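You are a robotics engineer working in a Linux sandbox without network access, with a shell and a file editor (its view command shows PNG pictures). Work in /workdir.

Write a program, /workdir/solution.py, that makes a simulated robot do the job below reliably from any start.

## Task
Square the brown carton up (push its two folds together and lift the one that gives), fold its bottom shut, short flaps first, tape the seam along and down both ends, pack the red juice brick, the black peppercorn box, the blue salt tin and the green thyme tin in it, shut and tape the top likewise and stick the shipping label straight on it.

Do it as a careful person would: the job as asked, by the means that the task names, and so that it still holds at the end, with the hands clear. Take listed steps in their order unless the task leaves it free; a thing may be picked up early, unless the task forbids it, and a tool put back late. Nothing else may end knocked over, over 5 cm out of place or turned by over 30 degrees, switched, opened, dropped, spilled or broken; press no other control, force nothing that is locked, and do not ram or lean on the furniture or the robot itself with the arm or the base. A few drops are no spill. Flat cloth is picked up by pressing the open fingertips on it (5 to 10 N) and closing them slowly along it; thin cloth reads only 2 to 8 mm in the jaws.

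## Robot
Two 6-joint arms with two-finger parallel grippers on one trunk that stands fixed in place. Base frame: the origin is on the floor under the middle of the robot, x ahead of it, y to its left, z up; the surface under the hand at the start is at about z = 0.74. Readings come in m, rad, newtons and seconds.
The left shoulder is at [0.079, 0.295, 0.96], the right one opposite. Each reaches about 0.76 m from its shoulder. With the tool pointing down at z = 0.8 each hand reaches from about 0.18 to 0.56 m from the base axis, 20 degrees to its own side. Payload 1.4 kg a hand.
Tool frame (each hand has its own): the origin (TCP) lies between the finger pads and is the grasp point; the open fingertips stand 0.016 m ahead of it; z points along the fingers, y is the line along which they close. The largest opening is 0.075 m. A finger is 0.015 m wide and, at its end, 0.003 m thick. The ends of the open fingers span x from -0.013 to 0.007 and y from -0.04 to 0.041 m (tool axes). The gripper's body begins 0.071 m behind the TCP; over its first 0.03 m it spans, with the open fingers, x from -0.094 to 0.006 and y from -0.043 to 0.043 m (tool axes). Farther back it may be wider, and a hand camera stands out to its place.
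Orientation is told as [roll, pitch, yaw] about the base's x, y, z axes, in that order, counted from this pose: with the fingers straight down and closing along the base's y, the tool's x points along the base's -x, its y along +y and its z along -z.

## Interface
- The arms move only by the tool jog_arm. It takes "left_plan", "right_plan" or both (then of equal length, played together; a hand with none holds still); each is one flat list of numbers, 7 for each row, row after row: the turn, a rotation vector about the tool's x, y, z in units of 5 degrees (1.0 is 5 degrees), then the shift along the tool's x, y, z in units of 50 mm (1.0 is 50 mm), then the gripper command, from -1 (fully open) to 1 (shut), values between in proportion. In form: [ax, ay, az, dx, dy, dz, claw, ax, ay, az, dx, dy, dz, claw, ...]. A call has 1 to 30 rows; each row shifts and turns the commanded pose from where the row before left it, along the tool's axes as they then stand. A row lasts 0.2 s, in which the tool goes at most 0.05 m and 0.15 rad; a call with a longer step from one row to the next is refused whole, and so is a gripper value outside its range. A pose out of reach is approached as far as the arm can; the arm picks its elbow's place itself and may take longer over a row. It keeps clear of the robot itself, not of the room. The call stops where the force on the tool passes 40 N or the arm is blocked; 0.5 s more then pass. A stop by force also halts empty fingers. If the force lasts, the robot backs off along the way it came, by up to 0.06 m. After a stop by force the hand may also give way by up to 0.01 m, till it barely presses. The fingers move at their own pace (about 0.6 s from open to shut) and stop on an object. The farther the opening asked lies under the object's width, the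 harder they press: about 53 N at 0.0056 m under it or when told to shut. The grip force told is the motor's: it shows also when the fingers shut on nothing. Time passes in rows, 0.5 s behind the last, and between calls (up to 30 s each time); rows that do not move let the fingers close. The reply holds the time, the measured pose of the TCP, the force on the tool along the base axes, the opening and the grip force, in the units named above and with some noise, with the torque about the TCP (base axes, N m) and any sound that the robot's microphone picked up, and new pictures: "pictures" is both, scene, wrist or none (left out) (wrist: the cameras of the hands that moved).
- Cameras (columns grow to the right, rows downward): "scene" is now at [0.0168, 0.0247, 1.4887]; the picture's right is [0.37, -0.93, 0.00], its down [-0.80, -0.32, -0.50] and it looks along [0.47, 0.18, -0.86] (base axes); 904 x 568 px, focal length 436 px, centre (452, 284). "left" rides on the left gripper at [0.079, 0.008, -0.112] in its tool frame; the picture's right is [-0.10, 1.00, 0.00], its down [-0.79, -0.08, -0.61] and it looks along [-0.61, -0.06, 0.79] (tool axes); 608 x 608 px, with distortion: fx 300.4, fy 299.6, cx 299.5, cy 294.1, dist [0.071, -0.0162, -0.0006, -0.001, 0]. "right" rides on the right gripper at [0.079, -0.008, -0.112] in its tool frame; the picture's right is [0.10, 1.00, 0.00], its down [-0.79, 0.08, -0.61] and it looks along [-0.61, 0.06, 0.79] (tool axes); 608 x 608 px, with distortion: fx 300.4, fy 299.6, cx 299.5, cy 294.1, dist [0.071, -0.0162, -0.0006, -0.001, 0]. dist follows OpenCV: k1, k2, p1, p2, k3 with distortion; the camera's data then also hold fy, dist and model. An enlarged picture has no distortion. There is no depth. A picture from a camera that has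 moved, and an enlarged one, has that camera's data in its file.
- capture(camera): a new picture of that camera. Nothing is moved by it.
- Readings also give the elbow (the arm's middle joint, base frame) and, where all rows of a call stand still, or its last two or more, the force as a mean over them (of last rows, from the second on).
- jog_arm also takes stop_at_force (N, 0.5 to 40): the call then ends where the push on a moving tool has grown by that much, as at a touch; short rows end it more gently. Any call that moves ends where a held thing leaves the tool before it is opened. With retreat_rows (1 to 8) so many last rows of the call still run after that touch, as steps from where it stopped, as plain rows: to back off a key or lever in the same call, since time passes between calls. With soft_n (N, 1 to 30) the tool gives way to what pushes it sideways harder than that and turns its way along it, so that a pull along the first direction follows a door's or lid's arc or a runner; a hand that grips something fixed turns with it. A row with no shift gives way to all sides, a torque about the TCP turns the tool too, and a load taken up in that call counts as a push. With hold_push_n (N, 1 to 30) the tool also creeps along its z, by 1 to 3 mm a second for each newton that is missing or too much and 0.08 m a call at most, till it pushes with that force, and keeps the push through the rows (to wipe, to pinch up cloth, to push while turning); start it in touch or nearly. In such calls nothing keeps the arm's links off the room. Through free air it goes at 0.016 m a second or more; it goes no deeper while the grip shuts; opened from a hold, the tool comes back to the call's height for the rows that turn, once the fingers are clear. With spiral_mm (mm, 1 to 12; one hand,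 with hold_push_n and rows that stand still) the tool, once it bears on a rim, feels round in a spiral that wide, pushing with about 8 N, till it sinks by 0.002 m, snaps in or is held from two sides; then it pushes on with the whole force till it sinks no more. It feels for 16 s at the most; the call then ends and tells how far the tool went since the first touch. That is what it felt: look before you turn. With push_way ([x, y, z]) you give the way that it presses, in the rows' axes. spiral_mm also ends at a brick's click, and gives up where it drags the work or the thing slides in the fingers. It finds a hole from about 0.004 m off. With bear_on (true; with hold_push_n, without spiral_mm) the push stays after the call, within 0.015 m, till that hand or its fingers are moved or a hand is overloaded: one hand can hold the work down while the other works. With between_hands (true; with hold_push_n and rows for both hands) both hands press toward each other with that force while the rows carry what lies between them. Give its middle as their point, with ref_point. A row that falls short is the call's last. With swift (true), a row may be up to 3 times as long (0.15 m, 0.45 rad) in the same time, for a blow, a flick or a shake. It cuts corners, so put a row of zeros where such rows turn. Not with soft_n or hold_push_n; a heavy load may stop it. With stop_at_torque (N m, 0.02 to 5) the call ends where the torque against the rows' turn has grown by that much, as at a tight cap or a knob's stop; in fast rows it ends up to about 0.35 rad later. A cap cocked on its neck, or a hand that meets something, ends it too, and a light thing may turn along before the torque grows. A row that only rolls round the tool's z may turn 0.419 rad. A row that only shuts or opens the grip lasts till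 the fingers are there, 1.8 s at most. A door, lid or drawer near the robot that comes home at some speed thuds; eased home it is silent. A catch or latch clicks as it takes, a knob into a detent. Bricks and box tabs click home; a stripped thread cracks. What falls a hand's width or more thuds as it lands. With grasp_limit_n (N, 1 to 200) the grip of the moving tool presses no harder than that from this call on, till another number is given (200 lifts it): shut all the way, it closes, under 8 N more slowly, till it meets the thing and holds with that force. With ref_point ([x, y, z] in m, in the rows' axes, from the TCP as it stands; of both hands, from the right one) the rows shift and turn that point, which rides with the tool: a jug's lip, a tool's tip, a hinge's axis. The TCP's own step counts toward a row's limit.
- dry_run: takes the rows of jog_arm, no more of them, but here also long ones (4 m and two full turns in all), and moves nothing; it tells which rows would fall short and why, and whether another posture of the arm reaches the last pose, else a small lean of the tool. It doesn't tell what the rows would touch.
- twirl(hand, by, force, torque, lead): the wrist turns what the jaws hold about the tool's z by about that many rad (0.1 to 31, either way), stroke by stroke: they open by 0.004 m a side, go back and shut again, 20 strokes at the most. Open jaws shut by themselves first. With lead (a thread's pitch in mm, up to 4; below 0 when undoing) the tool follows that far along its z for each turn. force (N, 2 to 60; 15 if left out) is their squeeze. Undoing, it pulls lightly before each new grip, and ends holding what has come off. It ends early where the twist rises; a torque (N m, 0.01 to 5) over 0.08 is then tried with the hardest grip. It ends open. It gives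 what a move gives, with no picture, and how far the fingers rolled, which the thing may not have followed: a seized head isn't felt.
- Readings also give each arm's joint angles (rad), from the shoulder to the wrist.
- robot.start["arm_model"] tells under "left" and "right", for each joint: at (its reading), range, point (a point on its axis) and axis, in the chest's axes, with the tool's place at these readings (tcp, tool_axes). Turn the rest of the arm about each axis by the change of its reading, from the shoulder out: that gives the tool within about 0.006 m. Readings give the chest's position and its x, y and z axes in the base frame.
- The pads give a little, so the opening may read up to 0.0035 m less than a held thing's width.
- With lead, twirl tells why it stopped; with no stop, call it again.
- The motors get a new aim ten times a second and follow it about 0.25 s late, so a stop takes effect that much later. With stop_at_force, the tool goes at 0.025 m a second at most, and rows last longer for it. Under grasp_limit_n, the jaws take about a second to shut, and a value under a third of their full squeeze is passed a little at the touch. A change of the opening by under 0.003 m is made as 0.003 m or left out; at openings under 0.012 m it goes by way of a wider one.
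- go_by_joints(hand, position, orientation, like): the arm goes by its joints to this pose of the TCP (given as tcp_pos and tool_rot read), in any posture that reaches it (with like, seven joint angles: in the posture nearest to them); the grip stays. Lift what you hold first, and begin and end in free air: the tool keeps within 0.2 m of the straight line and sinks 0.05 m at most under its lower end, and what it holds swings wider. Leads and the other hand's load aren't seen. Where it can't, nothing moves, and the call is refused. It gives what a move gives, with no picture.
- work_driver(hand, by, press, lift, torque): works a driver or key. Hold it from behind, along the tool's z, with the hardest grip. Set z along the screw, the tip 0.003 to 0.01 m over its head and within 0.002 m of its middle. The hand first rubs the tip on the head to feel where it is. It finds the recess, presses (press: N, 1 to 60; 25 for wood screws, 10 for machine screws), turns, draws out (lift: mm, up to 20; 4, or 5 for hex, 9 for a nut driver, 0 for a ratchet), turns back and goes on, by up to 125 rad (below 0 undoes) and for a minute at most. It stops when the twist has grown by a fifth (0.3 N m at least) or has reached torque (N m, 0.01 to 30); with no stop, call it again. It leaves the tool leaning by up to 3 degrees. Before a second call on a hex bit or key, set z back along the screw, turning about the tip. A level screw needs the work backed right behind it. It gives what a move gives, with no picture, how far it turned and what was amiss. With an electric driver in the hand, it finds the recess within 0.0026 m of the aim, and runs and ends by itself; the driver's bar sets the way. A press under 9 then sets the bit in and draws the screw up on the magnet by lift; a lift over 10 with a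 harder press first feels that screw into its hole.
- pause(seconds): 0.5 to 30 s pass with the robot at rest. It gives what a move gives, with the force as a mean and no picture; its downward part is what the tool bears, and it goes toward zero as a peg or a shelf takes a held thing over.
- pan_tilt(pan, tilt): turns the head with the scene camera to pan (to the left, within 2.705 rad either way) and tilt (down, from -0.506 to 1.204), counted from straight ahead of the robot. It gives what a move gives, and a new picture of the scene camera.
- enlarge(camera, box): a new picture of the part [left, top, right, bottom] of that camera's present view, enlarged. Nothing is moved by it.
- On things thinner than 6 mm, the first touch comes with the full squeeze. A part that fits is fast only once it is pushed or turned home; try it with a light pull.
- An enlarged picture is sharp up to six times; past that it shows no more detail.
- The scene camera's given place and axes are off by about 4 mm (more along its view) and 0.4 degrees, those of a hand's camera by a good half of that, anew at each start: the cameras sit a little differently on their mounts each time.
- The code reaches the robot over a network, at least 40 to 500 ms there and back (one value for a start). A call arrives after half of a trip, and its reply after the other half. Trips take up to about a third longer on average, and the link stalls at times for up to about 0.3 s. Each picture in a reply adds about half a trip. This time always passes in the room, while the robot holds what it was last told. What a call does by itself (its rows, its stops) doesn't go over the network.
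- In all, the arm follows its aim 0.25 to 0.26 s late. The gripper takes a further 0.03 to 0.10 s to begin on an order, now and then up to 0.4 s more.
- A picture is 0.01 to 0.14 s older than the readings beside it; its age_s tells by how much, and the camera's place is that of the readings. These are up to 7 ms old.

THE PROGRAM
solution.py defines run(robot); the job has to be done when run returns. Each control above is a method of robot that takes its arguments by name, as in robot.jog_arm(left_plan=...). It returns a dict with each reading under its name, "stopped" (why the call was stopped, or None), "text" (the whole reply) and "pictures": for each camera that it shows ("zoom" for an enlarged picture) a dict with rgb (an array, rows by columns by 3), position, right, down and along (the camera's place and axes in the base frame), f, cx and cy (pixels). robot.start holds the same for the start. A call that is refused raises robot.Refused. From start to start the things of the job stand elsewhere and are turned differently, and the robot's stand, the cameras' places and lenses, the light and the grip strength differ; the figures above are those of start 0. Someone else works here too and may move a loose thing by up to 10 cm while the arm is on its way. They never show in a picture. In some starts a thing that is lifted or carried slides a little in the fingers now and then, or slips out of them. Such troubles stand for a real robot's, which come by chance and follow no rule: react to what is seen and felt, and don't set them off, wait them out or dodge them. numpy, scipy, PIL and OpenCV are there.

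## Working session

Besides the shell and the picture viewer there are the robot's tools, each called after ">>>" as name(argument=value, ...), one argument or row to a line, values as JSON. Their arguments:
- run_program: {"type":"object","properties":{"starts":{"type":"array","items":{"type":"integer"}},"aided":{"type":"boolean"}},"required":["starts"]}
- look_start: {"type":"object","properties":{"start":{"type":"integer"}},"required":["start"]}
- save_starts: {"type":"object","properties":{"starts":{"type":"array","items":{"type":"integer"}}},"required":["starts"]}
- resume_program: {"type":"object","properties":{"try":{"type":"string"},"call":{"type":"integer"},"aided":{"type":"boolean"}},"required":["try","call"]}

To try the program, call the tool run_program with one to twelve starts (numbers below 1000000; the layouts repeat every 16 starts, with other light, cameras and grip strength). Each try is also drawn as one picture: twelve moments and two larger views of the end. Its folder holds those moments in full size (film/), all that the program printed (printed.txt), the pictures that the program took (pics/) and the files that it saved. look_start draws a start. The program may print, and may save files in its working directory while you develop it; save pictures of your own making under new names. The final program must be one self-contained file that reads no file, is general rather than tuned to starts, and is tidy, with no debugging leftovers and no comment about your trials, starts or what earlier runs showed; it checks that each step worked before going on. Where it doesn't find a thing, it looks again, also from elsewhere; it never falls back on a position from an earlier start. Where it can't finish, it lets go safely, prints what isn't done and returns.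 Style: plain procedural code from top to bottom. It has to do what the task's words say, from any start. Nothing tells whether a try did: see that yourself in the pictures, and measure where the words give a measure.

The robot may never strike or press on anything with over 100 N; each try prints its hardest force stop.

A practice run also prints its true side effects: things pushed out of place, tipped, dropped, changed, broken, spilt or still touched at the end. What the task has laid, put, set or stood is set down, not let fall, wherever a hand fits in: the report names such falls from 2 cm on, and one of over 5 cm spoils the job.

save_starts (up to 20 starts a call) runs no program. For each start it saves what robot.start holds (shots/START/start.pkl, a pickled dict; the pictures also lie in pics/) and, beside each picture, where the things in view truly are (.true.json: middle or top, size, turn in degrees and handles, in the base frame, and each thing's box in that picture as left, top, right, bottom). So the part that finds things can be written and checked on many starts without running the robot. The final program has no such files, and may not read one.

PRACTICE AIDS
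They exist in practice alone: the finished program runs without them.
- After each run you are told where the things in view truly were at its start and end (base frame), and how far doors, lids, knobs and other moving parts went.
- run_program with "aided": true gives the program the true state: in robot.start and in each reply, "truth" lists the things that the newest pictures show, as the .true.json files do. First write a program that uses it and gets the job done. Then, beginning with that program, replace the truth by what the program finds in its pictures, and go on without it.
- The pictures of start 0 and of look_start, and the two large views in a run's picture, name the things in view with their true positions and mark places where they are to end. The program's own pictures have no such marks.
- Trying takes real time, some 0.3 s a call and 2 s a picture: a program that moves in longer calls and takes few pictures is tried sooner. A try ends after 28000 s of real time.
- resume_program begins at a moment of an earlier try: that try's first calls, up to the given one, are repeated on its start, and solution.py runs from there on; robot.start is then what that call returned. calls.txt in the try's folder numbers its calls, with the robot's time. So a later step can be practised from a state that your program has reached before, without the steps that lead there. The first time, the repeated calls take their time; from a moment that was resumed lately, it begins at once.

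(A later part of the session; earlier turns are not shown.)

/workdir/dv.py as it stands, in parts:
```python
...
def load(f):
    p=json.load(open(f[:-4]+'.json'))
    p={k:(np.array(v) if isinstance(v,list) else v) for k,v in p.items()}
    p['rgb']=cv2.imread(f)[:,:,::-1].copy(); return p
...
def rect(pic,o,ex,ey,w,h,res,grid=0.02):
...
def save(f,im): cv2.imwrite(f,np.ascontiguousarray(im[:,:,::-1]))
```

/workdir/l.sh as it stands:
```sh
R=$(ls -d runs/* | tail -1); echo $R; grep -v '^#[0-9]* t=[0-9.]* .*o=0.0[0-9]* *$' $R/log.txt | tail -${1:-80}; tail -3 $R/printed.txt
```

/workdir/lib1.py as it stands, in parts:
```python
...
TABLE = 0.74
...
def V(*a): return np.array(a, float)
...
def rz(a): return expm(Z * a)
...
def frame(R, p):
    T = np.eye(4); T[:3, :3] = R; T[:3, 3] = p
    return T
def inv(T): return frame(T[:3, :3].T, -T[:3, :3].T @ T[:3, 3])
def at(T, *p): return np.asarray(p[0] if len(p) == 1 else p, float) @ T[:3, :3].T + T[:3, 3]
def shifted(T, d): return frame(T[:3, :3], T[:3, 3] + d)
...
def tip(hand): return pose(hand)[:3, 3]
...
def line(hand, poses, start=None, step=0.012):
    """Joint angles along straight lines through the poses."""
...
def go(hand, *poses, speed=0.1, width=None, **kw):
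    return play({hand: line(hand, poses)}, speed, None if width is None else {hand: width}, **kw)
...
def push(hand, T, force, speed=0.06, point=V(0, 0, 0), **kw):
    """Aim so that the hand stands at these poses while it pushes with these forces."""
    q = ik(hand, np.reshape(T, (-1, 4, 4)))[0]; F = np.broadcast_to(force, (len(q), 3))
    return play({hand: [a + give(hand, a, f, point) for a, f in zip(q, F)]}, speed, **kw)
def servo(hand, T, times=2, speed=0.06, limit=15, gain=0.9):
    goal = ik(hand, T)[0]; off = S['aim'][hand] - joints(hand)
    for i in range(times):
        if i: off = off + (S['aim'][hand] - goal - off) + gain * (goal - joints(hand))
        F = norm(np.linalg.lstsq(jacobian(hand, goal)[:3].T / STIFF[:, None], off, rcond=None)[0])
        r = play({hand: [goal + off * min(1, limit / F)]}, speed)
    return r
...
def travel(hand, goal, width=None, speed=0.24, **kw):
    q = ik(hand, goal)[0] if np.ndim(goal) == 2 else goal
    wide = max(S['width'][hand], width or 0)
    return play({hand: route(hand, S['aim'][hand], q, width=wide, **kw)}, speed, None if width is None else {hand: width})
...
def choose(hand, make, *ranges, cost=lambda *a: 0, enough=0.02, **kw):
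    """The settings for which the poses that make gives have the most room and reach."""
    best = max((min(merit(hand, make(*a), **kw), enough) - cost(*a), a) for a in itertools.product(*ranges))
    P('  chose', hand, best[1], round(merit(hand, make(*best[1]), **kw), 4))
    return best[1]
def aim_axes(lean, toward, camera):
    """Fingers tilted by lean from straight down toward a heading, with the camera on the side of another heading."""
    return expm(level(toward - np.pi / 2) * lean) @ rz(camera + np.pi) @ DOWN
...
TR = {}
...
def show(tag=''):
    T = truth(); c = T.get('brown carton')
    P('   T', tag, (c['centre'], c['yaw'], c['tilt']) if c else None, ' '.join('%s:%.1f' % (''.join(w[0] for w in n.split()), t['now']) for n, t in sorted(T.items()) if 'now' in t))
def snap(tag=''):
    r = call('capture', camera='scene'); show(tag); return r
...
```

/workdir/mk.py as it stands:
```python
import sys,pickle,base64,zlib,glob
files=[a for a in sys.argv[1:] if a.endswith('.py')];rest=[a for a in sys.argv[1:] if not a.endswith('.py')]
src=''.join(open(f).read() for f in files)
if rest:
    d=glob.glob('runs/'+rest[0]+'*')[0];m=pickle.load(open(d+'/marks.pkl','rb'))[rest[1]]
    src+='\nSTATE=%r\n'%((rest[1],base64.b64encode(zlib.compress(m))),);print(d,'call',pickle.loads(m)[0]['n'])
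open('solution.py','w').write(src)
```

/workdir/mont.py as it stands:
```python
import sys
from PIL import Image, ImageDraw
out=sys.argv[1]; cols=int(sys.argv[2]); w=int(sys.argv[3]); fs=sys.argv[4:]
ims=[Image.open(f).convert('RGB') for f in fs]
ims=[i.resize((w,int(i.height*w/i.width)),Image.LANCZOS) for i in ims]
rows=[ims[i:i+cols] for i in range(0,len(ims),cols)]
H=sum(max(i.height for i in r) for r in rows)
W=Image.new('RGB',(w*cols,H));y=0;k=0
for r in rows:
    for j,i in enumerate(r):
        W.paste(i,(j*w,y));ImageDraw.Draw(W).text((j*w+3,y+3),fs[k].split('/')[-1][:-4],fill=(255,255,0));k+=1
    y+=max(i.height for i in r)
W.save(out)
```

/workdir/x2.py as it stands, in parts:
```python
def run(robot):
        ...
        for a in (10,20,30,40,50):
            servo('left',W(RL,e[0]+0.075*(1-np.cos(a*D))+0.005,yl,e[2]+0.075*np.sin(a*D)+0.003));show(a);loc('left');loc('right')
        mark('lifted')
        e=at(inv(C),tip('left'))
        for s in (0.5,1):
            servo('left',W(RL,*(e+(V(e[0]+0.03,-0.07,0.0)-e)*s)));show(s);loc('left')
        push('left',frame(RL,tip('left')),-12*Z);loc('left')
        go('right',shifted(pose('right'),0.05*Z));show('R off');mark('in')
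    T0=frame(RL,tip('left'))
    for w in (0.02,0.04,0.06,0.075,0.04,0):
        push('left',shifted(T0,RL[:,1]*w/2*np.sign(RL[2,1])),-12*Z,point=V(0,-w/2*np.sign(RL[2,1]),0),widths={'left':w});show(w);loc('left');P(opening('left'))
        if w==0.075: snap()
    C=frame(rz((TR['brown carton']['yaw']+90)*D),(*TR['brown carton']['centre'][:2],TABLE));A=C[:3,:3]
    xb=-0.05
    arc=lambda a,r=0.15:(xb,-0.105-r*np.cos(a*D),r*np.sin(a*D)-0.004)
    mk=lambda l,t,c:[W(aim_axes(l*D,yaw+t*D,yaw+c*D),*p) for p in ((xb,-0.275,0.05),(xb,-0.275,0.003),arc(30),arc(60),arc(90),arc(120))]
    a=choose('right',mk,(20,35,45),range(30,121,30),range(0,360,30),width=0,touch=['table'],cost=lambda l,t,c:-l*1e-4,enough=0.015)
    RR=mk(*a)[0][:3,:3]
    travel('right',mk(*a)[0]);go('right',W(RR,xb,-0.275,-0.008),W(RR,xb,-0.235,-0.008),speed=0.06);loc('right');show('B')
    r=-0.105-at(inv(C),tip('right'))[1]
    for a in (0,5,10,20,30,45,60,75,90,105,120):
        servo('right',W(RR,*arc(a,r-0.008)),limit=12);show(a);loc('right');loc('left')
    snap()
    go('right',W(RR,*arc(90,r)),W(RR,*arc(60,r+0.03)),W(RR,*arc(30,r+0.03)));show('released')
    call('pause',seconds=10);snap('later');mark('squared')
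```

```bash
cd /workdir; sh l.sh 120 | sed -e 's/ btf:[-0-9.]*//' -e 's/ ltf:[-0-9.]*//' -e 's/ bw:[-0-9.]*//'; R=$(ls -d runs/* | tail -1); python mont.py v/a.png 3 600 $(ls $R/pics/*scene.png | tail -3)
```

```text
runs/015_start6
  chose right (15, 90, 120) 0.033
    right [-0.0172 -0.0908  0.0157] [ -0.1   1.2 -15.5]
    left [-0.1184 -0.1295 -0.0046] [ 4.7 -0.  -3.4]
   T  ([0.505, 0.1, 0.742], -90.0, 0) bbf:0.0 fbf:0.0 ftf:0.0 lbf:0.0 lw:2.0 rbf:-0.1
   T edge ([0.505, 0.1, 0.742], -90.0, 0) bbf:0.0 fbf:0.0 ftf:0.0 lbf:0.0 lw:2.0 rbf:-0.1
    left [-0.118  -0.13   -0.0039] [ 5.3 -0.1 -0.2]
   T 10 ([0.506, 0.1, 0.742], -90.0, 0) bbf:-6.7 fbf:0.0 ftf:0.0 lbf:0.0 lw:2.0 rbf:-0.0
    left [-0.1163 -0.1289  0.0064] [4.7 0.  1.9]
    right [-0.0166 -0.0902  0.0156] [ -0.1   1.1 -15.3]
   T 20 ([0.507, 0.101, 0.742], -89.0, 0) bbf:-17.2 fbf:0.0 ftf:0.0 lbf:0.0 lw:2.0 rbf:-0.0
    left [-0.1105 -0.1297  0.0205] [3.8 1.  4.7]
    right [-0.0146 -0.0899  0.0155] [ -0.3   1.1 -15.1]
   T 30 ([0.507, 0.101, 0.742], -89.0, 0) bbf:-34.5 fbf:0.0 ftf:0.0 lbf:0.0 lw:2.0 rbf:-0.0
    left [-0.0999 -0.1301  0.0413] [3.9 1.2 4.5]
    right [-0.0141 -0.0898  0.0157] [ -0.4   0.9 -15.1]
   T 40 ([0.508, 0.101, 0.742], -89.0, 0) bbf:-42.2 fbf:0.0 ftf:0.0 lbf:0.0 lw:2.0 rbf:-0.0
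    left [-0.0935 -0.1298  0.049 ] [3.  0.8 3.9]
    right [-0.014  -0.0898  0.0157] [ -0.4   1.  -15.1]
   T 50 ([0.508, 0.101, 0.742], -89.0, 0) bbf:-52.6 fbf:0.0 ftf:0.0 lbf:0.0 lw:2.0 rbf:-0.0
    left [-0.0841 -0.1298  0.0581] [1.9 0.8 4. ]
    right [-0.0139 -0.0898  0.0157] [ -0.4   1.  -15.1]
MARK lifted 17
   T 0.5 ([0.513, 0.102, 0.742], -90.0, 0) bbf:-53.4 fbf:0.0 ftf:0.0 lbf:0.0 lw:2.0 rbf:-0.0
    left [-0.0663 -0.1028  0.0378] [ 7.9  2.  -1. ]
   T 1 ([0.518, 0.103, 0.742], -91.0, 0) bbf:-50.4 fbf:0.0 ftf:0.0 lbf:0.0 lw:2.0 rbf:-0.0
    left [-0.0491 -0.064   0.0043] [ 4.3  0.6 -2.6]
    left [-0.0559 -0.0622 -0.006 ] [ -0.2  -0.1 -10.9]
   T R off ([0.518, 0.103, 0.742], -91.0, 0) bbf:-45.7 fbf:-0.0 ftf:0.0 lbf:0.0 lw:2.0 rbf:-0.0
MARK in 23
   T 0.02 ([0.518, 0.103, 0.742], -91.0, 0) bbf:-55.8 fbf:-0.0 ftf:0.0 lbf:0.0 lw:4.6 rbf:-0.0
    left [-0.0494 -0.0624  0.0016] [  0.2  -0.3 -12.6]
0.0185
   T 0.04 ([0.524, 0.101, 0.742], -91.0, 0) bbf:-55.7 fbf:-0.0 ftf:0.0 lbf:0.0 lw:11.5 rbf:-0.0
    left [-0.0469 -0.0633  0.0088] [  1.9   0.1 -14. ]
0.0377
   T 0.06 ([0.533, 0.099, 0.742], -91.0, 1) bbf:-55.1 fbf:-1.7 ftf:0.7 lbf:0.0 lw:17.8 rbf:-0.0
    left [-0.0423 -0.0622  0.0174] [  3.5   0.3 -14.7]
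0.0577
   T 0.075 ([0.538, 0.097, 0.744], -91.0, 3) bbf:-53.6 fbf:-6.3 ftf:2.6 lbf:0.0 lw:21.5 rbf:-0.0
    left [-0.0396 -0.061   0.0245] [  5.6   0.2 -15.8]
0.0725
   T  ([0.538, 0.097, 0.744], -91.0, 3) bbf:-53.6 fbf:-6.3 ftf:2.6 lbf:0.0 lw:21.5 rbf:-0.0
   T 0.04 ([0.544, 0.097, 0.742], -91.0, 0) bbf:-39.7 fbf:-0.0 ftf:1.2 lbf:0.0 lw:16.3 rbf:-0.0 rw:16.3
    left [-0.0462 -0.063   0.0084] [  2.9   0.2 -12.5]
0.037
   T 0 ([0.546, 0.097, 0.742], -90.0, 0) bbf:-29.5 fbf:-0.0 ftf:1.2 lbf:0.0 lw:5.6 rbf:-0.0 rw:5.6
    left [-0.0555 -0.064  -0.0061] [  0.4   0.2 -11.4]
0.0
  chose right (45, 90, 270) 0.0155
    right [-0.0478 -0.2687  0.0081] [  4.  10. -12.]
   T B ([0.546, 0.097, 0.742], -90.0, 0) bbf:-29.5 fbf:-0.0 lbf:0.0 lw:5.6 rbf:-0.0 rw:5.6
   T 0 ([0.546, 0.097, 0.742], -90.0, 0) bbf:-29.5 fbf:-0.0 lbf:0.0 lw:5.6 rbf:-0.0 rw:5.6
    right [-0.048  -0.2688  0.0076] [  4.1  12.1 -13.7]
    left [-0.0969 -0.0614 -0.0064] [  0.4   0.2 -11.6]
   T 5 ([0.546, 0.097, 0.742], -90.0, 0) bbf:-29.5 fbf:-0.0 lbf:0.0 lw:5.6 rbf:-0.0 rw:5.6
    right [-0.048  -0.2688  0.0086] [ 2.4 10.2 -9.1]
    left [-0.0969 -0.0614 -0.0064] [  0.4   0.2 -11.6]
   T 10 ([0.546, 0.1, 0.742], -90.0, 0) bbf:-29.5 fbf:-0.0 lbf:0.0 lw:5.2 rbf:-0.0 rw:5.2
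    right [-0.0516 -0.2516  0.0127] [-0.6  2.7  1.8]
    left [-0.0972 -0.0597 -0.0065] [  0.3   0.  -11.8]
   T 20 ([0.546, 0.1, 0.742], -90.0, 0) bbf:-29.4 fbf:-0.0 lbf:0.0 lw:3.7 rbf:-0.0 rw:3.7
    right [-0.0541 -0.2479  0.0499] [-0.4 -0.4  3.4]
    left [-0.0972 -0.0597 -0.0065] [  0.3   0.  -11.8]
   T 30 ([0.546, 0.1, 0.742], -90.0, 0) bbf:-29.4 fbf:-0.0 lbf:0.0 lw:3.7 rbf:-0.0 rw:3.7
    right [-0.0499 -0.2362  0.0785] [-0.2 -1.5  1.9]
    left [-0.0971 -0.0596 -0.0065] [  0.2   0.  -11.7]
   T 45 ([0.546, 0.1, 0.742], -90.0, 0) bbf:-29.4 fbf:-0.0 lbf:0.0 lw:3.7 rbf:-0.0 rw:3.7
    right [-0.0507 -0.2155  0.1064] [-0.7 -2.1  2.6]
    left [-0.0972 -0.0597 -0.0065] [  0.3   0.  -11.8]
   T 60 ([0.546, 0.1, 0.742], -90.0, 0) bbf:-29.4 fbf:-0.0 ftf:1.2 lbf:0.0 lw:3.7 rbf:-0.0 rw:3.7
    right [-0.049  -0.1817  0.1338] [-0.3 -1.5  2.2]
    left [-0.0972 -0.0597 -0.0065] [  0.3   0.  -11.8]
   T 75 ([0.546, 0.1, 0.742], -90.0, 0) bbf:-29.4 fbf:-0.0 ftf:1.2 lbf:0.0 lw:3.7 rbf:-0.0 rw:3.7
    right [-0.0478 -0.1442  0.1536] [ 0.3  0.5 -1.4]
    left [-0.0971 -0.0596 -0.0065] [  0.2   0.  -11.7]
   T 90 ([0.546, 0.1, 0.742], -90.0, 0) bbf:-29.4 fbf:-0.0 ftf:1.2 lbf:0.0 lw:3.7 rbf:-0.0 rw:3.7
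    right [-0.0509 -0.1053  0.1515] [ 0.2  0.6 -1.3]
    left [-0.0972 -0.0597 -0.0065] [  0.3   0.  -11.8]
   T 105 ([0.546, 0.1, 0.742], -90.0, 0) bbf:-29.4 fbf:-0.0 ftf:1.2 lbf:0.0 lw:3.7 rbf:-0.0 rw:3.7
    right [-0.0478 -0.0633  0.1474] [ 0.4  0.8 -1.2]
    left [-0.0972 -0.0597 -0.0065] [  0.3   0.  -11.8]
   T 120 ([0.546, 0.1, 0.742], -90.0, 0) bbf:-29.4 fbf:-0.0 ftf:1.2 lbf:0.0 lw:3.7 rbf:-0.0 rw:3.7
    right [-0.048  -0.0255  0.1317] [ 0.   0.4 -1.3]
    left [-0.0972 -0.0597 -0.0065] [  0.3   0.  -11.8]
   T  ([0.546, 0.1, 0.742], -90.0, 0) bbf:-29.4 fbf:-0.0 ftf:1.2 lbf:0.0 lw:3.7 rbf:-0.0 rw:3.7
   T released ([0.546, 0.1, 0.742], -90.0, 0) bbf:-29.4 fbf:-0.0 ftf:1.2 lbf:0.0 lw:3.7 rbf:-0.0
   T later ([0.546, 0.1, 0.742], -90.0, 0) bbf:-29.4 fbf:-0.0 ftf:1.2 lbf:0.0 lw:3.7 rbf:-0.0
MARK squared 58
```

View /workdir/v/a.png

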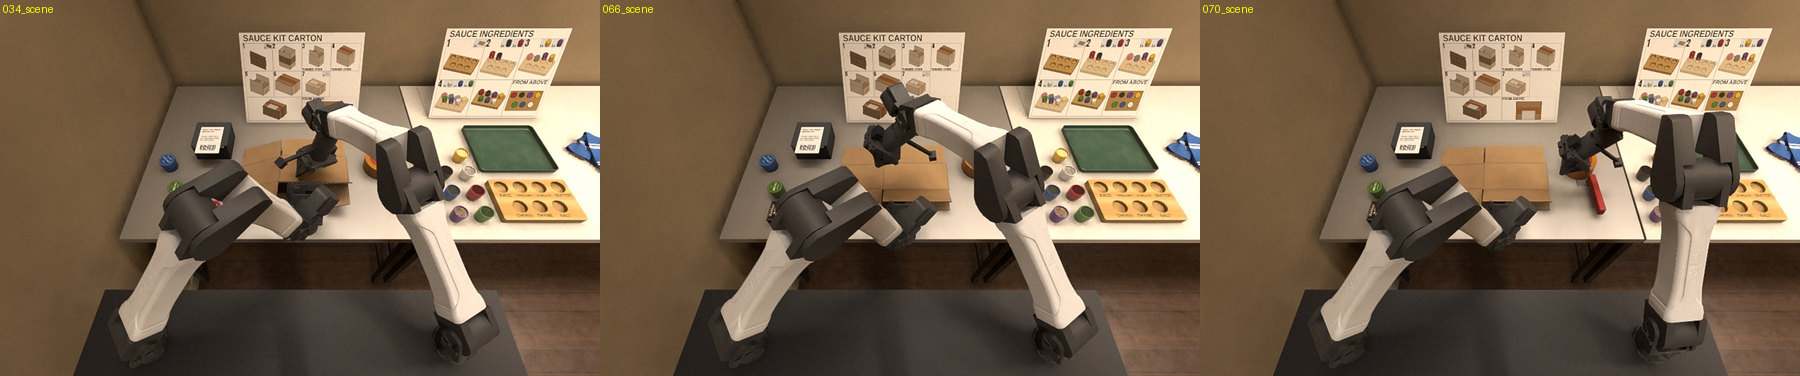

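```bash
cd /workdir; python - <<'E'
s=open('x2.py').read()
i=s.index("    T0=frame(RL");j=s.index("    snap()\n    go('right',W(RR,*arc(90")
s=s[:i]+"""    C=frame(rz((TR['brown carton']['yaw']+90)*D),(*TR['brown carton']['centre'][:2],TABLE));A=C[:3,:3]
    push('left',frame(RL,tip('left')),-15*Z-2*Y)
    xb=-0.07
    arc=lambda a,r=0.15:(xb,-0.105-r*np.cos(a*D),r*np.sin(a*D)-0.004)
    mk=lambda l,t,c:[W(aim_axes(l*D,yaw+t*D,yaw+c*D),*p) for p in ((xb,-0.275,0.05),(xb,-0.275,0.003),arc(30),arc(60),arc(90),arc(120))]
    a=choose('right',mk,(20,28,35),range(30,121,15),range(0,360,30),width=0,touch=['table'],cost=lambda l,t,c:-l*np.sin(t*D)*1e-4,enough=0.03)
    RR=mk(*a)[0][:3,:3]
    travel('right',mk(*a)[0]);go('right',W(RR,xb,-0.275,-0.008),W(RR,xb,-0.24,-0.008),speed=0.06);loc('right');show('B')
    r=-0.105-at(inv(C),tip('right'))[1]
    for a in (0,4,8,12,20,30,45,60,75,90,100,110,120):
        t=V(0,np.sin(a*D),np.cos(a*D));n=V(0,np.cos(a*D),-np.sin(a*D))
        push('right',W(RR,*arc(a,r)),A@(t*min(5,a/4+1)+n*(1+4*np.cos(min(a,90)*D))));show(a);loc('right');loc('left')
"""+s[j:]
open('x2.py','w').write(s)
E
python mk.py lib1.py x2.py 015 in
```

```text
runs/015_start6 call 23
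```

>>> resume_program(
  try="runs/015_start6",
  call=23,
  aided=true,
)

```text
start 6: the program ran to its end; ended at 75 s after 20 calls; force stops 0; side effects: kit carton front bottom is still touched; kit carton back bottom is still touched; picture: runs/016_start6/film.png
truly, at the start (base frame, m): brown carton middle [0.505, 0.1, 0.742], turned -90.0 degrees; red juice brick middle [0.398, 0.269, 0.758], turned 2.0 degrees; brown carton inside top [0.458, 0.1, 0.818], turned -90.0 degrees; black peppercorn box middle [0.41, 0.37, 0.755], turned 0.0 degrees; blue salt tin middle [0.594, 0.443, 0.76], turned -133.0 degrees; green thyme tin middle [0.488, 0.39, 0.759], turned -179.0 degrees; shipping label middle [0.65, 0.3, 0.815], turned -90.0 degrees; brown carton back bottom flap middle [0.414, -0.05, 0.751], turned to 0.0 degrees (shut 90.0, open 0.0); brown carton front bottom flap middle [0.414, 0.1, 0.742], turned to 0.0 degrees (shut 90.0, open 0.0); brown carton left bottom flap middle [0.418, 0.13, 0.748], turned to 0.0 degrees (shut 90.0, open 0.0); brown carton right bottom flap middle [0.418, -0.08, 0.744], turned to -0.0 degrees (shut 90.0, open 0.0); brown carton back wall middle [0.505, -0.05, 0.751], turned to 178.0 degrees (shut 90.0, open 0.0); brown carton left wall middle [0.505, 0.13, 0.748], turned to 2.0 degrees (shut 90.0, open 0.0); brown carton back top flap middle [0.596, -0.05, 0.751], turned to 0.0 degrees (shut 90.0, open 0.0); brown carton left top flap middle [0.592, 0.13, 0.748], turned to 0.0 degrees (shut 90.0, open 0.0); brown carton front top flap middle [0.596, 0.1, 0.742], turned to 0.0 degrees (shut 90.0, open 0.0)
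truly, at the end (base frame, m): brown carton middle [0.52, 0.11, 0.742], turned -89.0 degrees; red juice brick middle [0.398, 0.269, 0.758], turned 2.0 degrees; brown carton inside top [0.473, 0.109, 0.818], turned -89.0 degrees; black peppercorn box middle [0.41, 0.37, 0.755], turned 0.0 degrees; blue salt tin middle [0.594, 0.443, 0.76], turned -133.0 degrees; green thyme tin middle [0.488, 0.39, 0.759], turned -179.0 degrees; shipping label middle [0.65, 0.3, 0.815], turned -90.0 degrees; brown carton front bottom flap middle [0.429, 0.109, 0.742], turned to -0.0 degrees (shut 90.0, open 0.0); brown carton back bottom flap middle [0.438, -0.039, 0.79], turned to -34.1 degrees (shut 90.0, open 0.0); brown carton right bottom flap middle [0.436, -0.071, 0.753], turned to -0.0 degrees (shut 90.0, open 0.0); brown carton left bottom flap middle [0.432, 0.14, 0.757], turned to 0.0 degrees (shut 90.0, open 0.0); brown carton back wall middle [0.523, -0.038, 0.769], turned to 171.1 degrees (shut 90.0, open 0.0); brown carton right wall middle [0.524, -0.069, 0.753], turned to 8.9 degrees (shut 90.0, open 0.0); brown carton left wall middle [0.519, 0.142, 0.757], turned to 8.9 degrees (shut 90.0, open 0.0); red tape gun middle [0.554, -0.281, 0.769], turned 10.0 degrees; brown carton back top flap middle [0.614, -0.036, 0.769], turned to 0.0 degrees (shut 90.0, open 0.0)
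truly, parts that move: brown carton back bottom flap turns from 90 (shut) to 0 (open) degrees: 0 at the start, -55.4 to 0 on the way, -34.1 at the end; brown carton front bottom flap turns from 90 (shut) to 0 (open) degrees: 0 at the start, 0 to 0 on the way, -0 at the end; brown carton left bottom flap turns from 90 (shut) to 0 (open) degrees: 0 at the start, 0 to 0 on the way, 0 at the end; brown carton right bottom flap turns from 90 (shut) to 0 (open) degrees: -0 at the start, -0.1 to -0 on the way, -0 at the end; brown carton back wall turns from 90 (shut) to 0 (open) degrees: 178 at the start, 167.8 to 178 on the way, 171.1 at the end; brown carton left wall turns from 90 (shut) to 0 (open) degrees: 2 at the start, 2 to 12.2 on the way, 8.9 at the end; brown carton back top flap turns from 90 (shut) to 0 (open) degrees: 0 at the start, 0 to 0 on the way, 0 at the end; brown carton left top flap turns from 90 (shut) to 0 (open) degrees: 0 at the start, 0 to 0 on the way, 0 at the end
```

```bash
cd /workdir; sh l.sh 120 | sed -e 's/ btf:[-0-9.]*//' -e 's/ ltf:[-0-9.]*//' -e 's/ bw:[-0-9.]*//'; R=$(ls -d runs/* | tail -1); python mont.py v/a.png 2 700 $(ls $R/pics/*scene.png | tail -2)
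```

```text
runs/016_start6
  chose right (35, 90, 270) 0.0336
    right [-0.0679 -0.2684  0.0053] [  2.6   8.2 -12.1]
   T B ([0.518, 0.103, 0.742], -91.0, 0) bbf:-44.7 fbf:-0.0 ftf:0.0 lbf:0.0 lw:2.3 rbf:-0.0
   T 0 ([0.518, 0.103, 0.742], -91.0, 0) bbf:-44.5 fbf:-0.0 ftf:0.0 lbf:0.0 lw:2.4 rbf:-0.0
    right [-0.0657 -0.254   0.0109] [ 0.7  4.9 -3.6]
    left [-0.0697 -0.0689 -0.0068] [  1.4  -1.8 -15.3]
   T 4 ([0.518, 0.103, 0.742], -91.0, 0) bbf:-44.5 fbf:-0.0 ftf:0.0 lbf:0.0 lw:2.4 rbf:-0.0
    right [-0.0654 -0.2541  0.0118] [-0.7  2.4  2.4]
    left [-0.0697 -0.0689 -0.0068] [  1.4  -1.8 -15.3]
   T 8 ([0.518, 0.103, 0.742], -91.0, 0) bbf:-41.3 fbf:-0.0 ftf:0.0 lbf:0.0 lw:5.1 rbf:-0.0
    right [-0.0665 -0.2528  0.0207] [-0.7  1.5  3.9]
    left [-0.0697 -0.0689 -0.0068] [  1.4  -1.8 -15.3]
   T 12 ([0.518, 0.103, 0.742], -91.0, 0) bbf:-36.7 fbf:-0.0 ftf:0.0 lbf:0.0 lw:8.4 rbf:-0.0
    right [-0.068  -0.251   0.0305] [-0.9  1.1  5.2]
    left [-0.0697 -0.0689 -0.0068] [  1.4  -1.8 -15.3]
   T 20 ([0.518, 0.103, 0.742], -91.0, 0) bbf:-36.6 fbf:-0.0 ftf:0.0 lbf:0.0 lw:8.4 rbf:-0.0
    right [-0.0805 -0.2495  0.0466] [0.8 2.4 5.8]
    left [-0.0697 -0.0688 -0.0068] [  1.3  -1.8 -15.3]
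   T 30 ([0.519, 0.106, 0.742], -90.0, 0) bbf:-33.5 fbf:-0.0 ftf:0.0 lbf:0.0 lw:12.2 rbf:-0.0
    right [-0.089  -0.2461  0.0644] [1.7 4.  6.4]
    left [-0.069  -0.0683 -0.0067] [  0.8  -1.9 -15. ]
   T 45 ([0.52, 0.111, 0.742], -89.0, 0) bbf:-34.1 fbf:-0.0 ftf:0.1 lbf:0.0 lw:8.9 rbf:-0.0
    right [-0.0723 -0.193   0.1172] [-0.3  0.   2.7]
    left [-0.0682 -0.0672 -0.0069] [  0.4  -2.  -14.6]
   T 60 ([0.52, 0.111, 0.742], -89.0, 0) bbf:-34.1 fbf:-0.0 ftf:0.1 lbf:0.0 lw:8.9 rbf:-0.0
    right [-0.071  -0.158   0.1443] [-0.4 -1.1  1.5]
    left [-0.0682 -0.0672 -0.0069] [  0.4  -2.  -14.6]
   T 75 ([0.52, 0.111, 0.742], -89.0, 0) bbf:-34.1 fbf:-0.0 ftf:0.1 lbf:0.0 lw:8.9 rbf:-0.0
    right [-0.0707 -0.1198  0.1666] [ 0.1  0.1 -1. ]
    left [-0.0682 -0.0672 -0.0069] [  0.4  -2.  -14.6]
   T 90 ([0.52, 0.111, 0.742], -89.0, 0) bbf:-34.1 fbf:-0.0 ftf:0.1 lbf:0.0 lw:8.9 rbf:-0.0
    right [-0.0716 -0.08    0.1702] [-0.3 -0.2 -0.8]
    left [-0.0682 -0.0672 -0.0069] [  0.4  -2.  -14.6]
   T 100 ([0.52, 0.111, 0.742], -89.0, 0) bbf:-34.1 fbf:-0.0 ftf:0.1 lbf:0.0 lw:8.9 rbf:-0.0
    right [-0.0724 -0.0549  0.1638] [-0.   0.2 -1.1]
    left [-0.0682 -0.0672 -0.0069] [  0.4  -2.  -14.6]
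   T 110 ([0.52, 0.111, 0.742], -89.0, 0) bbf:-34.1 fbf:-0.0 ftf:0.1 lbf:0.0 lw:8.9 rbf:-0.0
    right [-0.0737 -0.0307  0.1524] [ 0.1  0.3 -1.3]
    left [-0.0682 -0.0672 -0.0069] [  0.4  -2.  -14.6]
   T 120 ([0.52, 0.111, 0.742], -89.0, 0) bbf:-34.1 fbf:-0.0 ftf:0.1 lbf:0.0 lw:8.9 rbf:-0.0
    right [-0.0755 -0.0098  0.1348] [ 0.1  0.3 -1.3]
    left [-0.0682 -0.0672 -0.0069] [  0.4  -2.  -14.6]
   T  ([0.52, 0.111, 0.742], -89.0, 0) bbf:-34.1 fbf:-0.0 ftf:0.1 lbf:0.0 lw:8.9 rbf:-0.0
   T released ([0.52, 0.11, 0.742], -89.0, 0) bbf:-34.1 fbf:-0.0 ftf:0.1 lbf:0.0 lw:8.9 rbf:-0.0
   T later ([0.52, 0.11, 0.742], -89.0, 0) bbf:-34.1 fbf:-0.0 ftf:0.1 lbf:0.0 lw:8.9 rbf:-0.0
MARK squared 43
```

View /workdir/v/a.png

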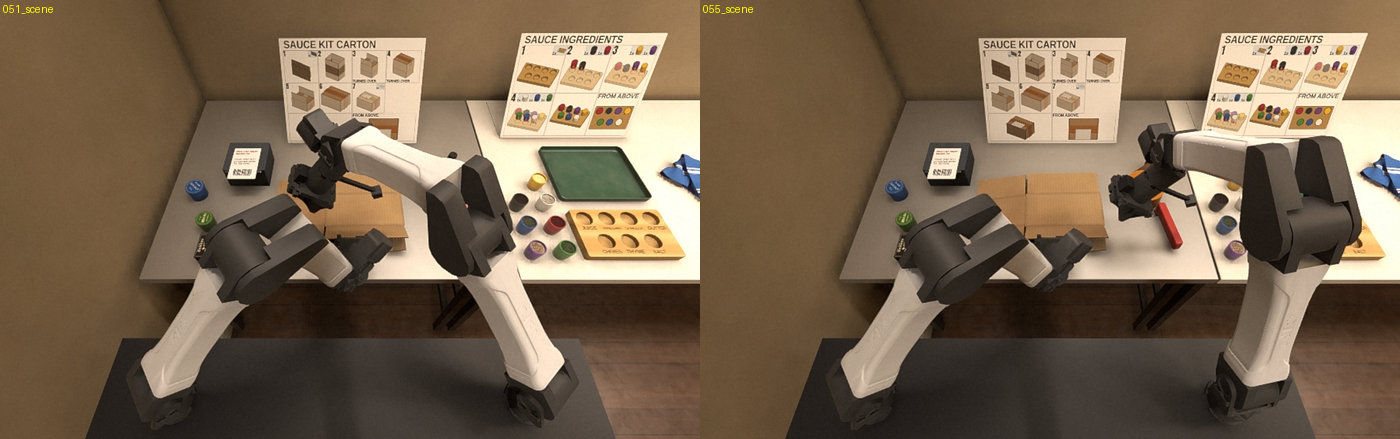

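```bash
cd /workdir; python - <<'E'
s=open('x2.py').read()
i=s.index("    push('left',frame(RL,tip('left')),-15*Z-2*Y)");j=s.index("    snap()\n    go('right',W(RR,*arc(90")
s=s[:i]+"""    T0=frame(RL,tip('left'));sg=np.sign(RL[2,1])
    def spread(w):
        push('left',shifted(T0,RL[:,1]*w/2*sg),-15*Z,point=V(0,-w/2*sg,0),widths={'left':w});show(w);loc('left')
    for w in (0.02,0.04,0.06): spread(w)
    C=frame(rz((TR['brown carton']['yaw']+90)*D),(*TR['brown carton']['centre'][:2],TABLE));A=C[:3,:3]
    xb=-0.035
    arc=lambda a,r=0.15:(xb,-0.105-r*np.cos(a*D),r*np.sin(a*D)-0.004)
    mk=lambda l,t,c:[W(aim_axes(l*D,yaw+t*D,yaw+c*D),*p) for p in ((xb,-0.275,0.06),(xb,-0.265,0.025),(xb,-0.235,0.02),arc(30,0.13),arc(60,0.13),arc(90,0.13),arc(120,0.13))]
    a=choose('right',mk,(35,45),range(60,121,15),range(0,360,30),width=0,touch=['table'],cost=lambda l,t,c:-l*np.sin(t*D)*1e-4,enough=0.03)
    RR=mk(*a)[0][:3,:3]
    travel('right',mk(*a)[0]);go('right',*mk(*a)[1:3],speed=0.06);loc('right');show('B')
    r=0.13
    for a in (15,20,25,30,45,60,75,90,100,110,120):
        servo('right',W(RR,*arc(a,r)),limit=14);show(a);loc('right')
        if a==30: spread(0)
"""+s[j:]
open('x2.py','w').write(s)
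E
python mk.py lib1.py x2.py 015 in
```

```text
runs/015_start6 call 23
```

>>> resume_program(
  try="runs/015_start6",
  call=23,
  aided=true,
)

```text
start 6: the program ran to its end; ended at 86 s after 32 calls; force stops 0; side effects: kit carton front bottom is still touched; picture: runs/017_start6/film.png
truly, at the start (base frame, m): brown carton middle [0.505, 0.1, 0.742], turned -90.0 degrees; red juice brick middle [0.398, 0.269, 0.758], turned 2.0 degrees; brown carton inside top [0.458, 0.1, 0.818], turned -90.0 degrees; black peppercorn box middle [0.41, 0.37, 0.755], turned 0.0 degrees; blue salt tin middle [0.594, 0.443, 0.76], turned -133.0 degrees; green thyme tin middle [0.488, 0.39, 0.759], turned -179.0 degrees; shipping label middle [0.65, 0.3, 0.815], turned -90.0 degrees; brown carton back bottom flap middle [0.414, -0.05, 0.751], turned to 0.0 degrees (shut 90.0, open 0.0); brown carton front bottom flap middle [0.414, 0.1, 0.742], turned to 0.0 degrees (shut 90.0, open 0.0); brown carton left bottom flap middle [0.418, 0.13, 0.748], turned to 0.0 degrees (shut 90.0, open 0.0); brown carton right bottom flap middle [0.418, -0.08, 0.744], turned to -0.0 degrees (shut 90.0, open 0.0); brown carton back wall middle [0.505, -0.05, 0.751], turned to 178.0 degrees (shut 90.0, open 0.0); brown carton left wall middle [0.505, 0.13, 0.748], turned to 2.0 degrees (shut 90.0, open 0.0); brown carton back top flap middle [0.596, -0.05, 0.751], turned to 0.0 degrees (shut 90.0, open 0.0); brown carton left top flap middle [0.592, 0.13, 0.748], turned to 0.0 degrees (shut 90.0, open 0.0); brown carton front top flap middle [0.596, 0.1, 0.742], turned to 0.0 degrees (shut 90.0, open 0.0)
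truly, at the end (base frame, m): brown carton middle [0.53, 0.127, 0.742], turned -85.0 degrees; black peppercorn box middle [0.41, 0.37, 0.755], turned 0.0 degrees; blue salt tin middle [0.594, 0.443, 0.76], turned -133.0 degrees; green thyme tin middle [0.488, 0.39, 0.759], turned -179.0 degrees; shipping label middle [0.65, 0.3, 0.815], turned -90.0 degrees; brown carton front bottom flap middle [0.438, 0.12, 0.742], turned to 0.8 degrees (shut 90.0, open 0.0); brown carton right bottom flap middle [0.453, -0.022, 0.808], turned to -6.7 degrees (shut 90.0, open 0.0); brown carton right wall middle [0.54, -0.011, 0.811], turned to 64.5 degrees (shut 90.0, open 0.0); brown carton back bottom flap middle [0.447, 0.056, 0.9], turned to -30.3 degrees (shut 90.0, open 0.0); brown carton left bottom flap middle [0.435, 0.195, 0.812], turned to -0.8 degrees (shut 90.0, open 0.0); red tape gun middle [0.554, -0.281, 0.769], turned 10.0 degrees; brown carton back wall middle [0.533, 0.063, 0.882], turned to 115.5 degrees (shut 90.0, open 0.0); brown carton left wall middle [0.523, 0.202, 0.813], turned to 64.5 degrees (shut 90.0, open 0.0); brown carton right top flap middle [0.627, -0.004, 0.812], turned to -0.0 degrees (shut 90.0, open 0.0); brown carton front top flap middle [0.621, 0.135, 0.742], turned to -1.9 degrees (shut 90.0, open 0.0); brown carton back top flap middle [0.624, 0.07, 0.884], turned to -1.2 degrees (shut 90.0, open 0.0)
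truly, parts that move: brown carton back bottom flap turns from 90 (shut) to 0 (open) degrees: 0 at the start, -56.2 to 0 on the way, -30.3 at the end; brown carton front bottom flap turns from 90 (shut) to 0 (open) degrees: 0 at the start, -1.9 to 3.5 on the way, 0.8 at the end; brown carton left bottom flap turns from 90 (shut) to 0 (open) degrees: 0 at the start, -0.8 to 0 on the way, -0.8 at the end; brown carton right bottom flap turns from 90 (shut) to 0 (open) degrees: -0 at the start, -19 to 1.4 on the way, -6.7 at the end; brown carton back wall turns from 90 (shut) to 0 (open) degrees: 178 at the start, 71.8 to 178 on the way, 115.5 at the end; brown carton left wall turns from 90 (shut) to 0 (open) degrees: 2 at the start, 2 to 108.2 on the way, 64.5 at the end; brown carton back top flap turns from 90 (shut) to 0 (open) degrees: 0 at the start, -6.3 to 0 on the way, -1.2 at the end; brown carton left top flap turns from 90 (shut) to 0 (open) degrees: 0 at the start, 0 to 25.2 on the way, 25.2 at the end
```

```bash
cd /workdir; sh l.sh 120 | sed -e 's/ btf:[-0-9.]*//' -e 's/ ltf:[-0-9.]*//' -e 's/ bw:[-0-9.]*//'; R=$(ls -d runs/* | tail -1); python mont.py v/a.png 2 700 $(ls $R/pics/*scene.png | tail -2)
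```

```text
runs/017_start6
   T 0.02 ([0.518, 0.103, 0.742], -91.0, 0) bbf:-55.5 fbf:-0.0 ftf:0.0 lbf:0.0 lw:4.6 rbf:-0.0 rw:4.6
    left [-0.062  -0.0658  0.0009] [ -0.1  -0.2 -15.4]
   T 0.04 ([0.521, 0.102, 0.742], -91.0, 0) bbf:-55.6 fbf:-0.0 ftf:0.1 lbf:0.0 lw:12.4 rbf:-0.0 rw:12.4
    left [-0.0595 -0.0665  0.008 ] [  1.7   0.3 -16.7]
   T 0.06 ([0.53, 0.099, 0.742], -91.0, 1) bbf:-55.2 fbf:-1.9 ftf:0.8 lbf:0.0 lw:18.6 rbf:-0.0 rw:18.6
    left [-0.0557 -0.0648  0.0167] [  4.2   0.3 -17.7]
  chose right (45, 90, 270) 0.0325
    right [-0.0323 -0.248   0.0275] [ 1.2  4.  -4.9]
   T B ([0.531, 0.1, 0.742], -91.0, 1) bbf:-55.3 fbf:-1.6 ftf:0.8 lbf:0.0 lw:18.6 rbf:-0.0 rw:18.6
   T 15 ([0.533, 0.106, 0.742], -90.0, 0) bbf:-56.2 fbf:-0.1 ftf:0.8 lbf:0.0 lw:18.6 rbf:-0.0 rw:18.6
    right [-0.028  -0.2403  0.0262] [ 0.2  7.5 -5.2]
   T 20 ([0.534, 0.11, 0.742], -90.0, 0) bbf:-54.2 fbf:-0.0 ftf:0.8 lbf:0.0 lw:21.2 rbf:-0.0 rw:21.2
    right [-0.0282 -0.2332  0.0345] [-2.7  8.2  0.1]
   T 25 ([0.534, 0.11, 0.742], -90.0, 0) bbf:-37.5 fbf:-0.0 ftf:0.8 lbf:0.0 lw:32.4 rbf:-0.0 rw:32.4
    right [-0.0293 -0.2194  0.0604] [-3.4 10.3 -3. ]
   T 30 ([0.534, 0.111, 0.742], -90.0, 1) bbf:-36.9 fbf:0.6 ftf:0.8 lbf:0.0 lw:33.6 rbf:-0.0 rw:33.6
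    right [-0.033  -0.2172  0.0624] [-4.3  9.4 -3.1]
   T 0 ([0.536, 0.117, 0.745], -91.0, 3) bbf:-30.5 fbf:3.0 ftf:0.8 lbf:-0.8 lw:33.5 rbf:1.4 rw:33.5
    left [-0.084  -0.0455 -0.0066] [  2.   -1.5 -15.6]
   T 45 ([0.536, 0.118, 0.745], -91.0, 3) bbf:-30.5 fbf:3.5 ftf:0.8 lbf:-0.8 lw:42.2 rbf:1.4 rw:42.2
    right [-0.0396 -0.1972  0.0825] [-3.2  6.3 -1. ]
   T 60 ([0.532, 0.125, 0.743], -89.0, 2) bbf:-30.4 fbf:1.8 ftf:0.8 lbf:-0.8 lw:52.4 rbf:-2.0 rw:52.4
    right [-0.0336 -0.1729  0.1019] [-5.6  6.6  3.7]
   T 75 ([0.53, 0.129, 0.743], -87.0, 1) bbf:-30.4 fbf:1.3 ftf:0.8 lbf:-0.8 lw:75.2 rbf:-11.9 rw:75.2
    right [-0.0485 -0.1194  0.1366] [-2.1  1.  -1.4]
   T 90 ([0.53, 0.129, 0.742], -87.0, 0) bbf:-30.4 fbf:-0.0 ftf:0.8 lbf:-0.8 lw:80.9 rbf:-12.7 rw:80.9
    right [-0.0416 -0.1051  0.124 ] [ 0.6  3.6 -4.5]
   T 100 ([0.53, 0.129, 0.742], -87.0, 0) bbf:-30.4 fbf:-0.0 ftf:0.8 lbf:-0.8 lw:89.5 rbf:-15.8 rw:89.5
    right [-0.0377 -0.0833  0.1172] [ 1.2  2.8 -2. ]
   T 110 ([0.53, 0.129, 0.742], -87.0, 0) bbf:-30.4 fbf:-0.0 ftf:0.8 lbf:-0.8 lw:96.2 rbf:-17.7 rw:96.2
    right [-0.028  -0.0673  0.1185] [-0.1  7.  -2.3]
   T 120 ([0.531, 0.127, 0.742], -87.0, 0) bbf:-30.4 fbf:-0.0 ftf:0.8 lbf:-0.8 lw:108.2 rbf:-18.9 rw:108.2
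    right [-0.0299 -0.0462  0.1107] [-0.7 10.7 -4.2]
   T  ([0.531, 0.127, 0.742], -87.0, 0) bbf:-30.4 fbf:-0.0 ftf:0.8 lbf:-0.8 lw:108.2 rbf:-18.9 rw:108.2
   T released ([0.53, 0.128, 0.743], -85.0, 1) bbf:-30.3 fbf:0.8 ftf:-2.0 lbf:-0.8 lw:65.0 rbf:-6.9 rtf:-0.0 rw:65.0
   T later ([0.53, 0.127, 0.742], -85.0, 1) bbf:-30.3 fbf:0.8 ftf:-1.9 lbf:-0.8 lw:64.5 rbf:-6.7 rtf:-0.0 rw:64.5
MARK squared 55
```

View /workdir/v/a.png

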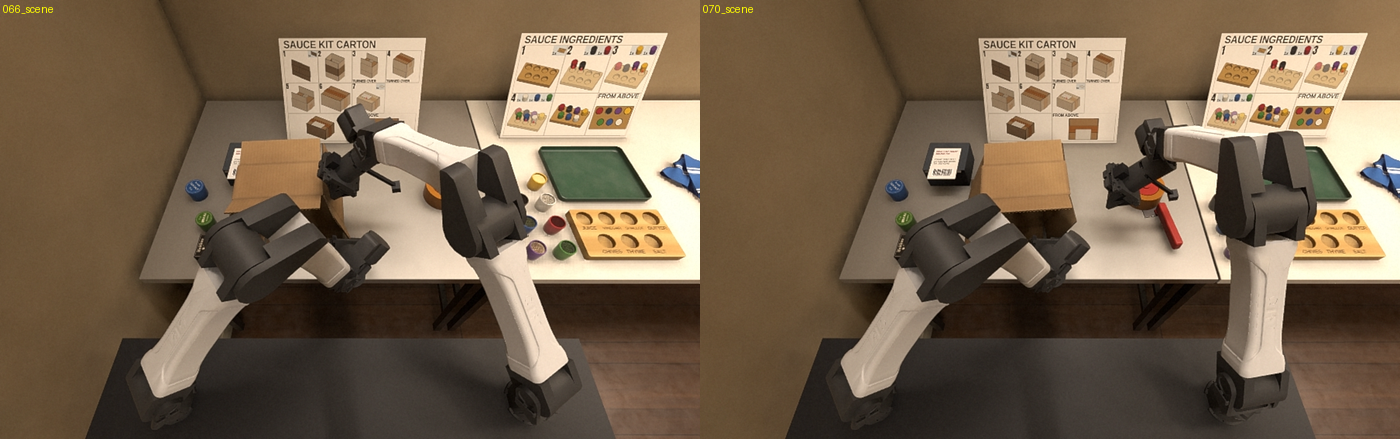

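```bash
cd /workdir
cat > t3.py <<'E'
exec(open('dv.py').read())
import glob
ims=[]
for s in (8,9,2,3,5,0):
    fs=sorted(glob.glob(f'runs/007_start{s}/pics/*_scene.png'))[1:]
    out=None
    for f in fs[::-1] if s not in (8,9,2) else fs[1::-1]:
        pic=load(f);im=rect(pic,V(0.45,-0.1,0.74),V(0,-1,0),V(1,0,0),600,450,0.0023,0)
        out=im if out is None else np.where((im.sum(-1)>out.sum(-1))[...,None],im,out)
    out=out.copy()
    px=lambda x,y:(int(300-(y+0.1)/0.0023),int(225-(x-0.45)/0.0023))
    for x in np.arange(0,1,0.1): cv2.line(out,px(x,0.6),px(x,-0.8),(0,160,160),1)
    for y in np.arange(-0.7,0.6,0.1): cv2.line(out,px(0,y),px(1,y),(0,160,160) if abs(y)>0.01 else (255,255,0),1)
    cv2.rectangle(out,px(0.157,0.41),px(-0.1,-0.41),(255,0,0),1)
    for y in (0.3,-0.3): cv2.circle(out,px(0.06,y),5,(255,0,0),-1);cv2.circle(out,px(0.06,y),int(0.5/0.0023),(255,0,255),1)
    cv2.putText(out,str(s),(5,20),0,0.7,(255,255,255),2);ims.append(out)
save('v/a.png',np.vstack([np.hstack(ims[:3]),np.hstack(ims[3:])]))
E
python t3.py
```

```text
(no output)
```

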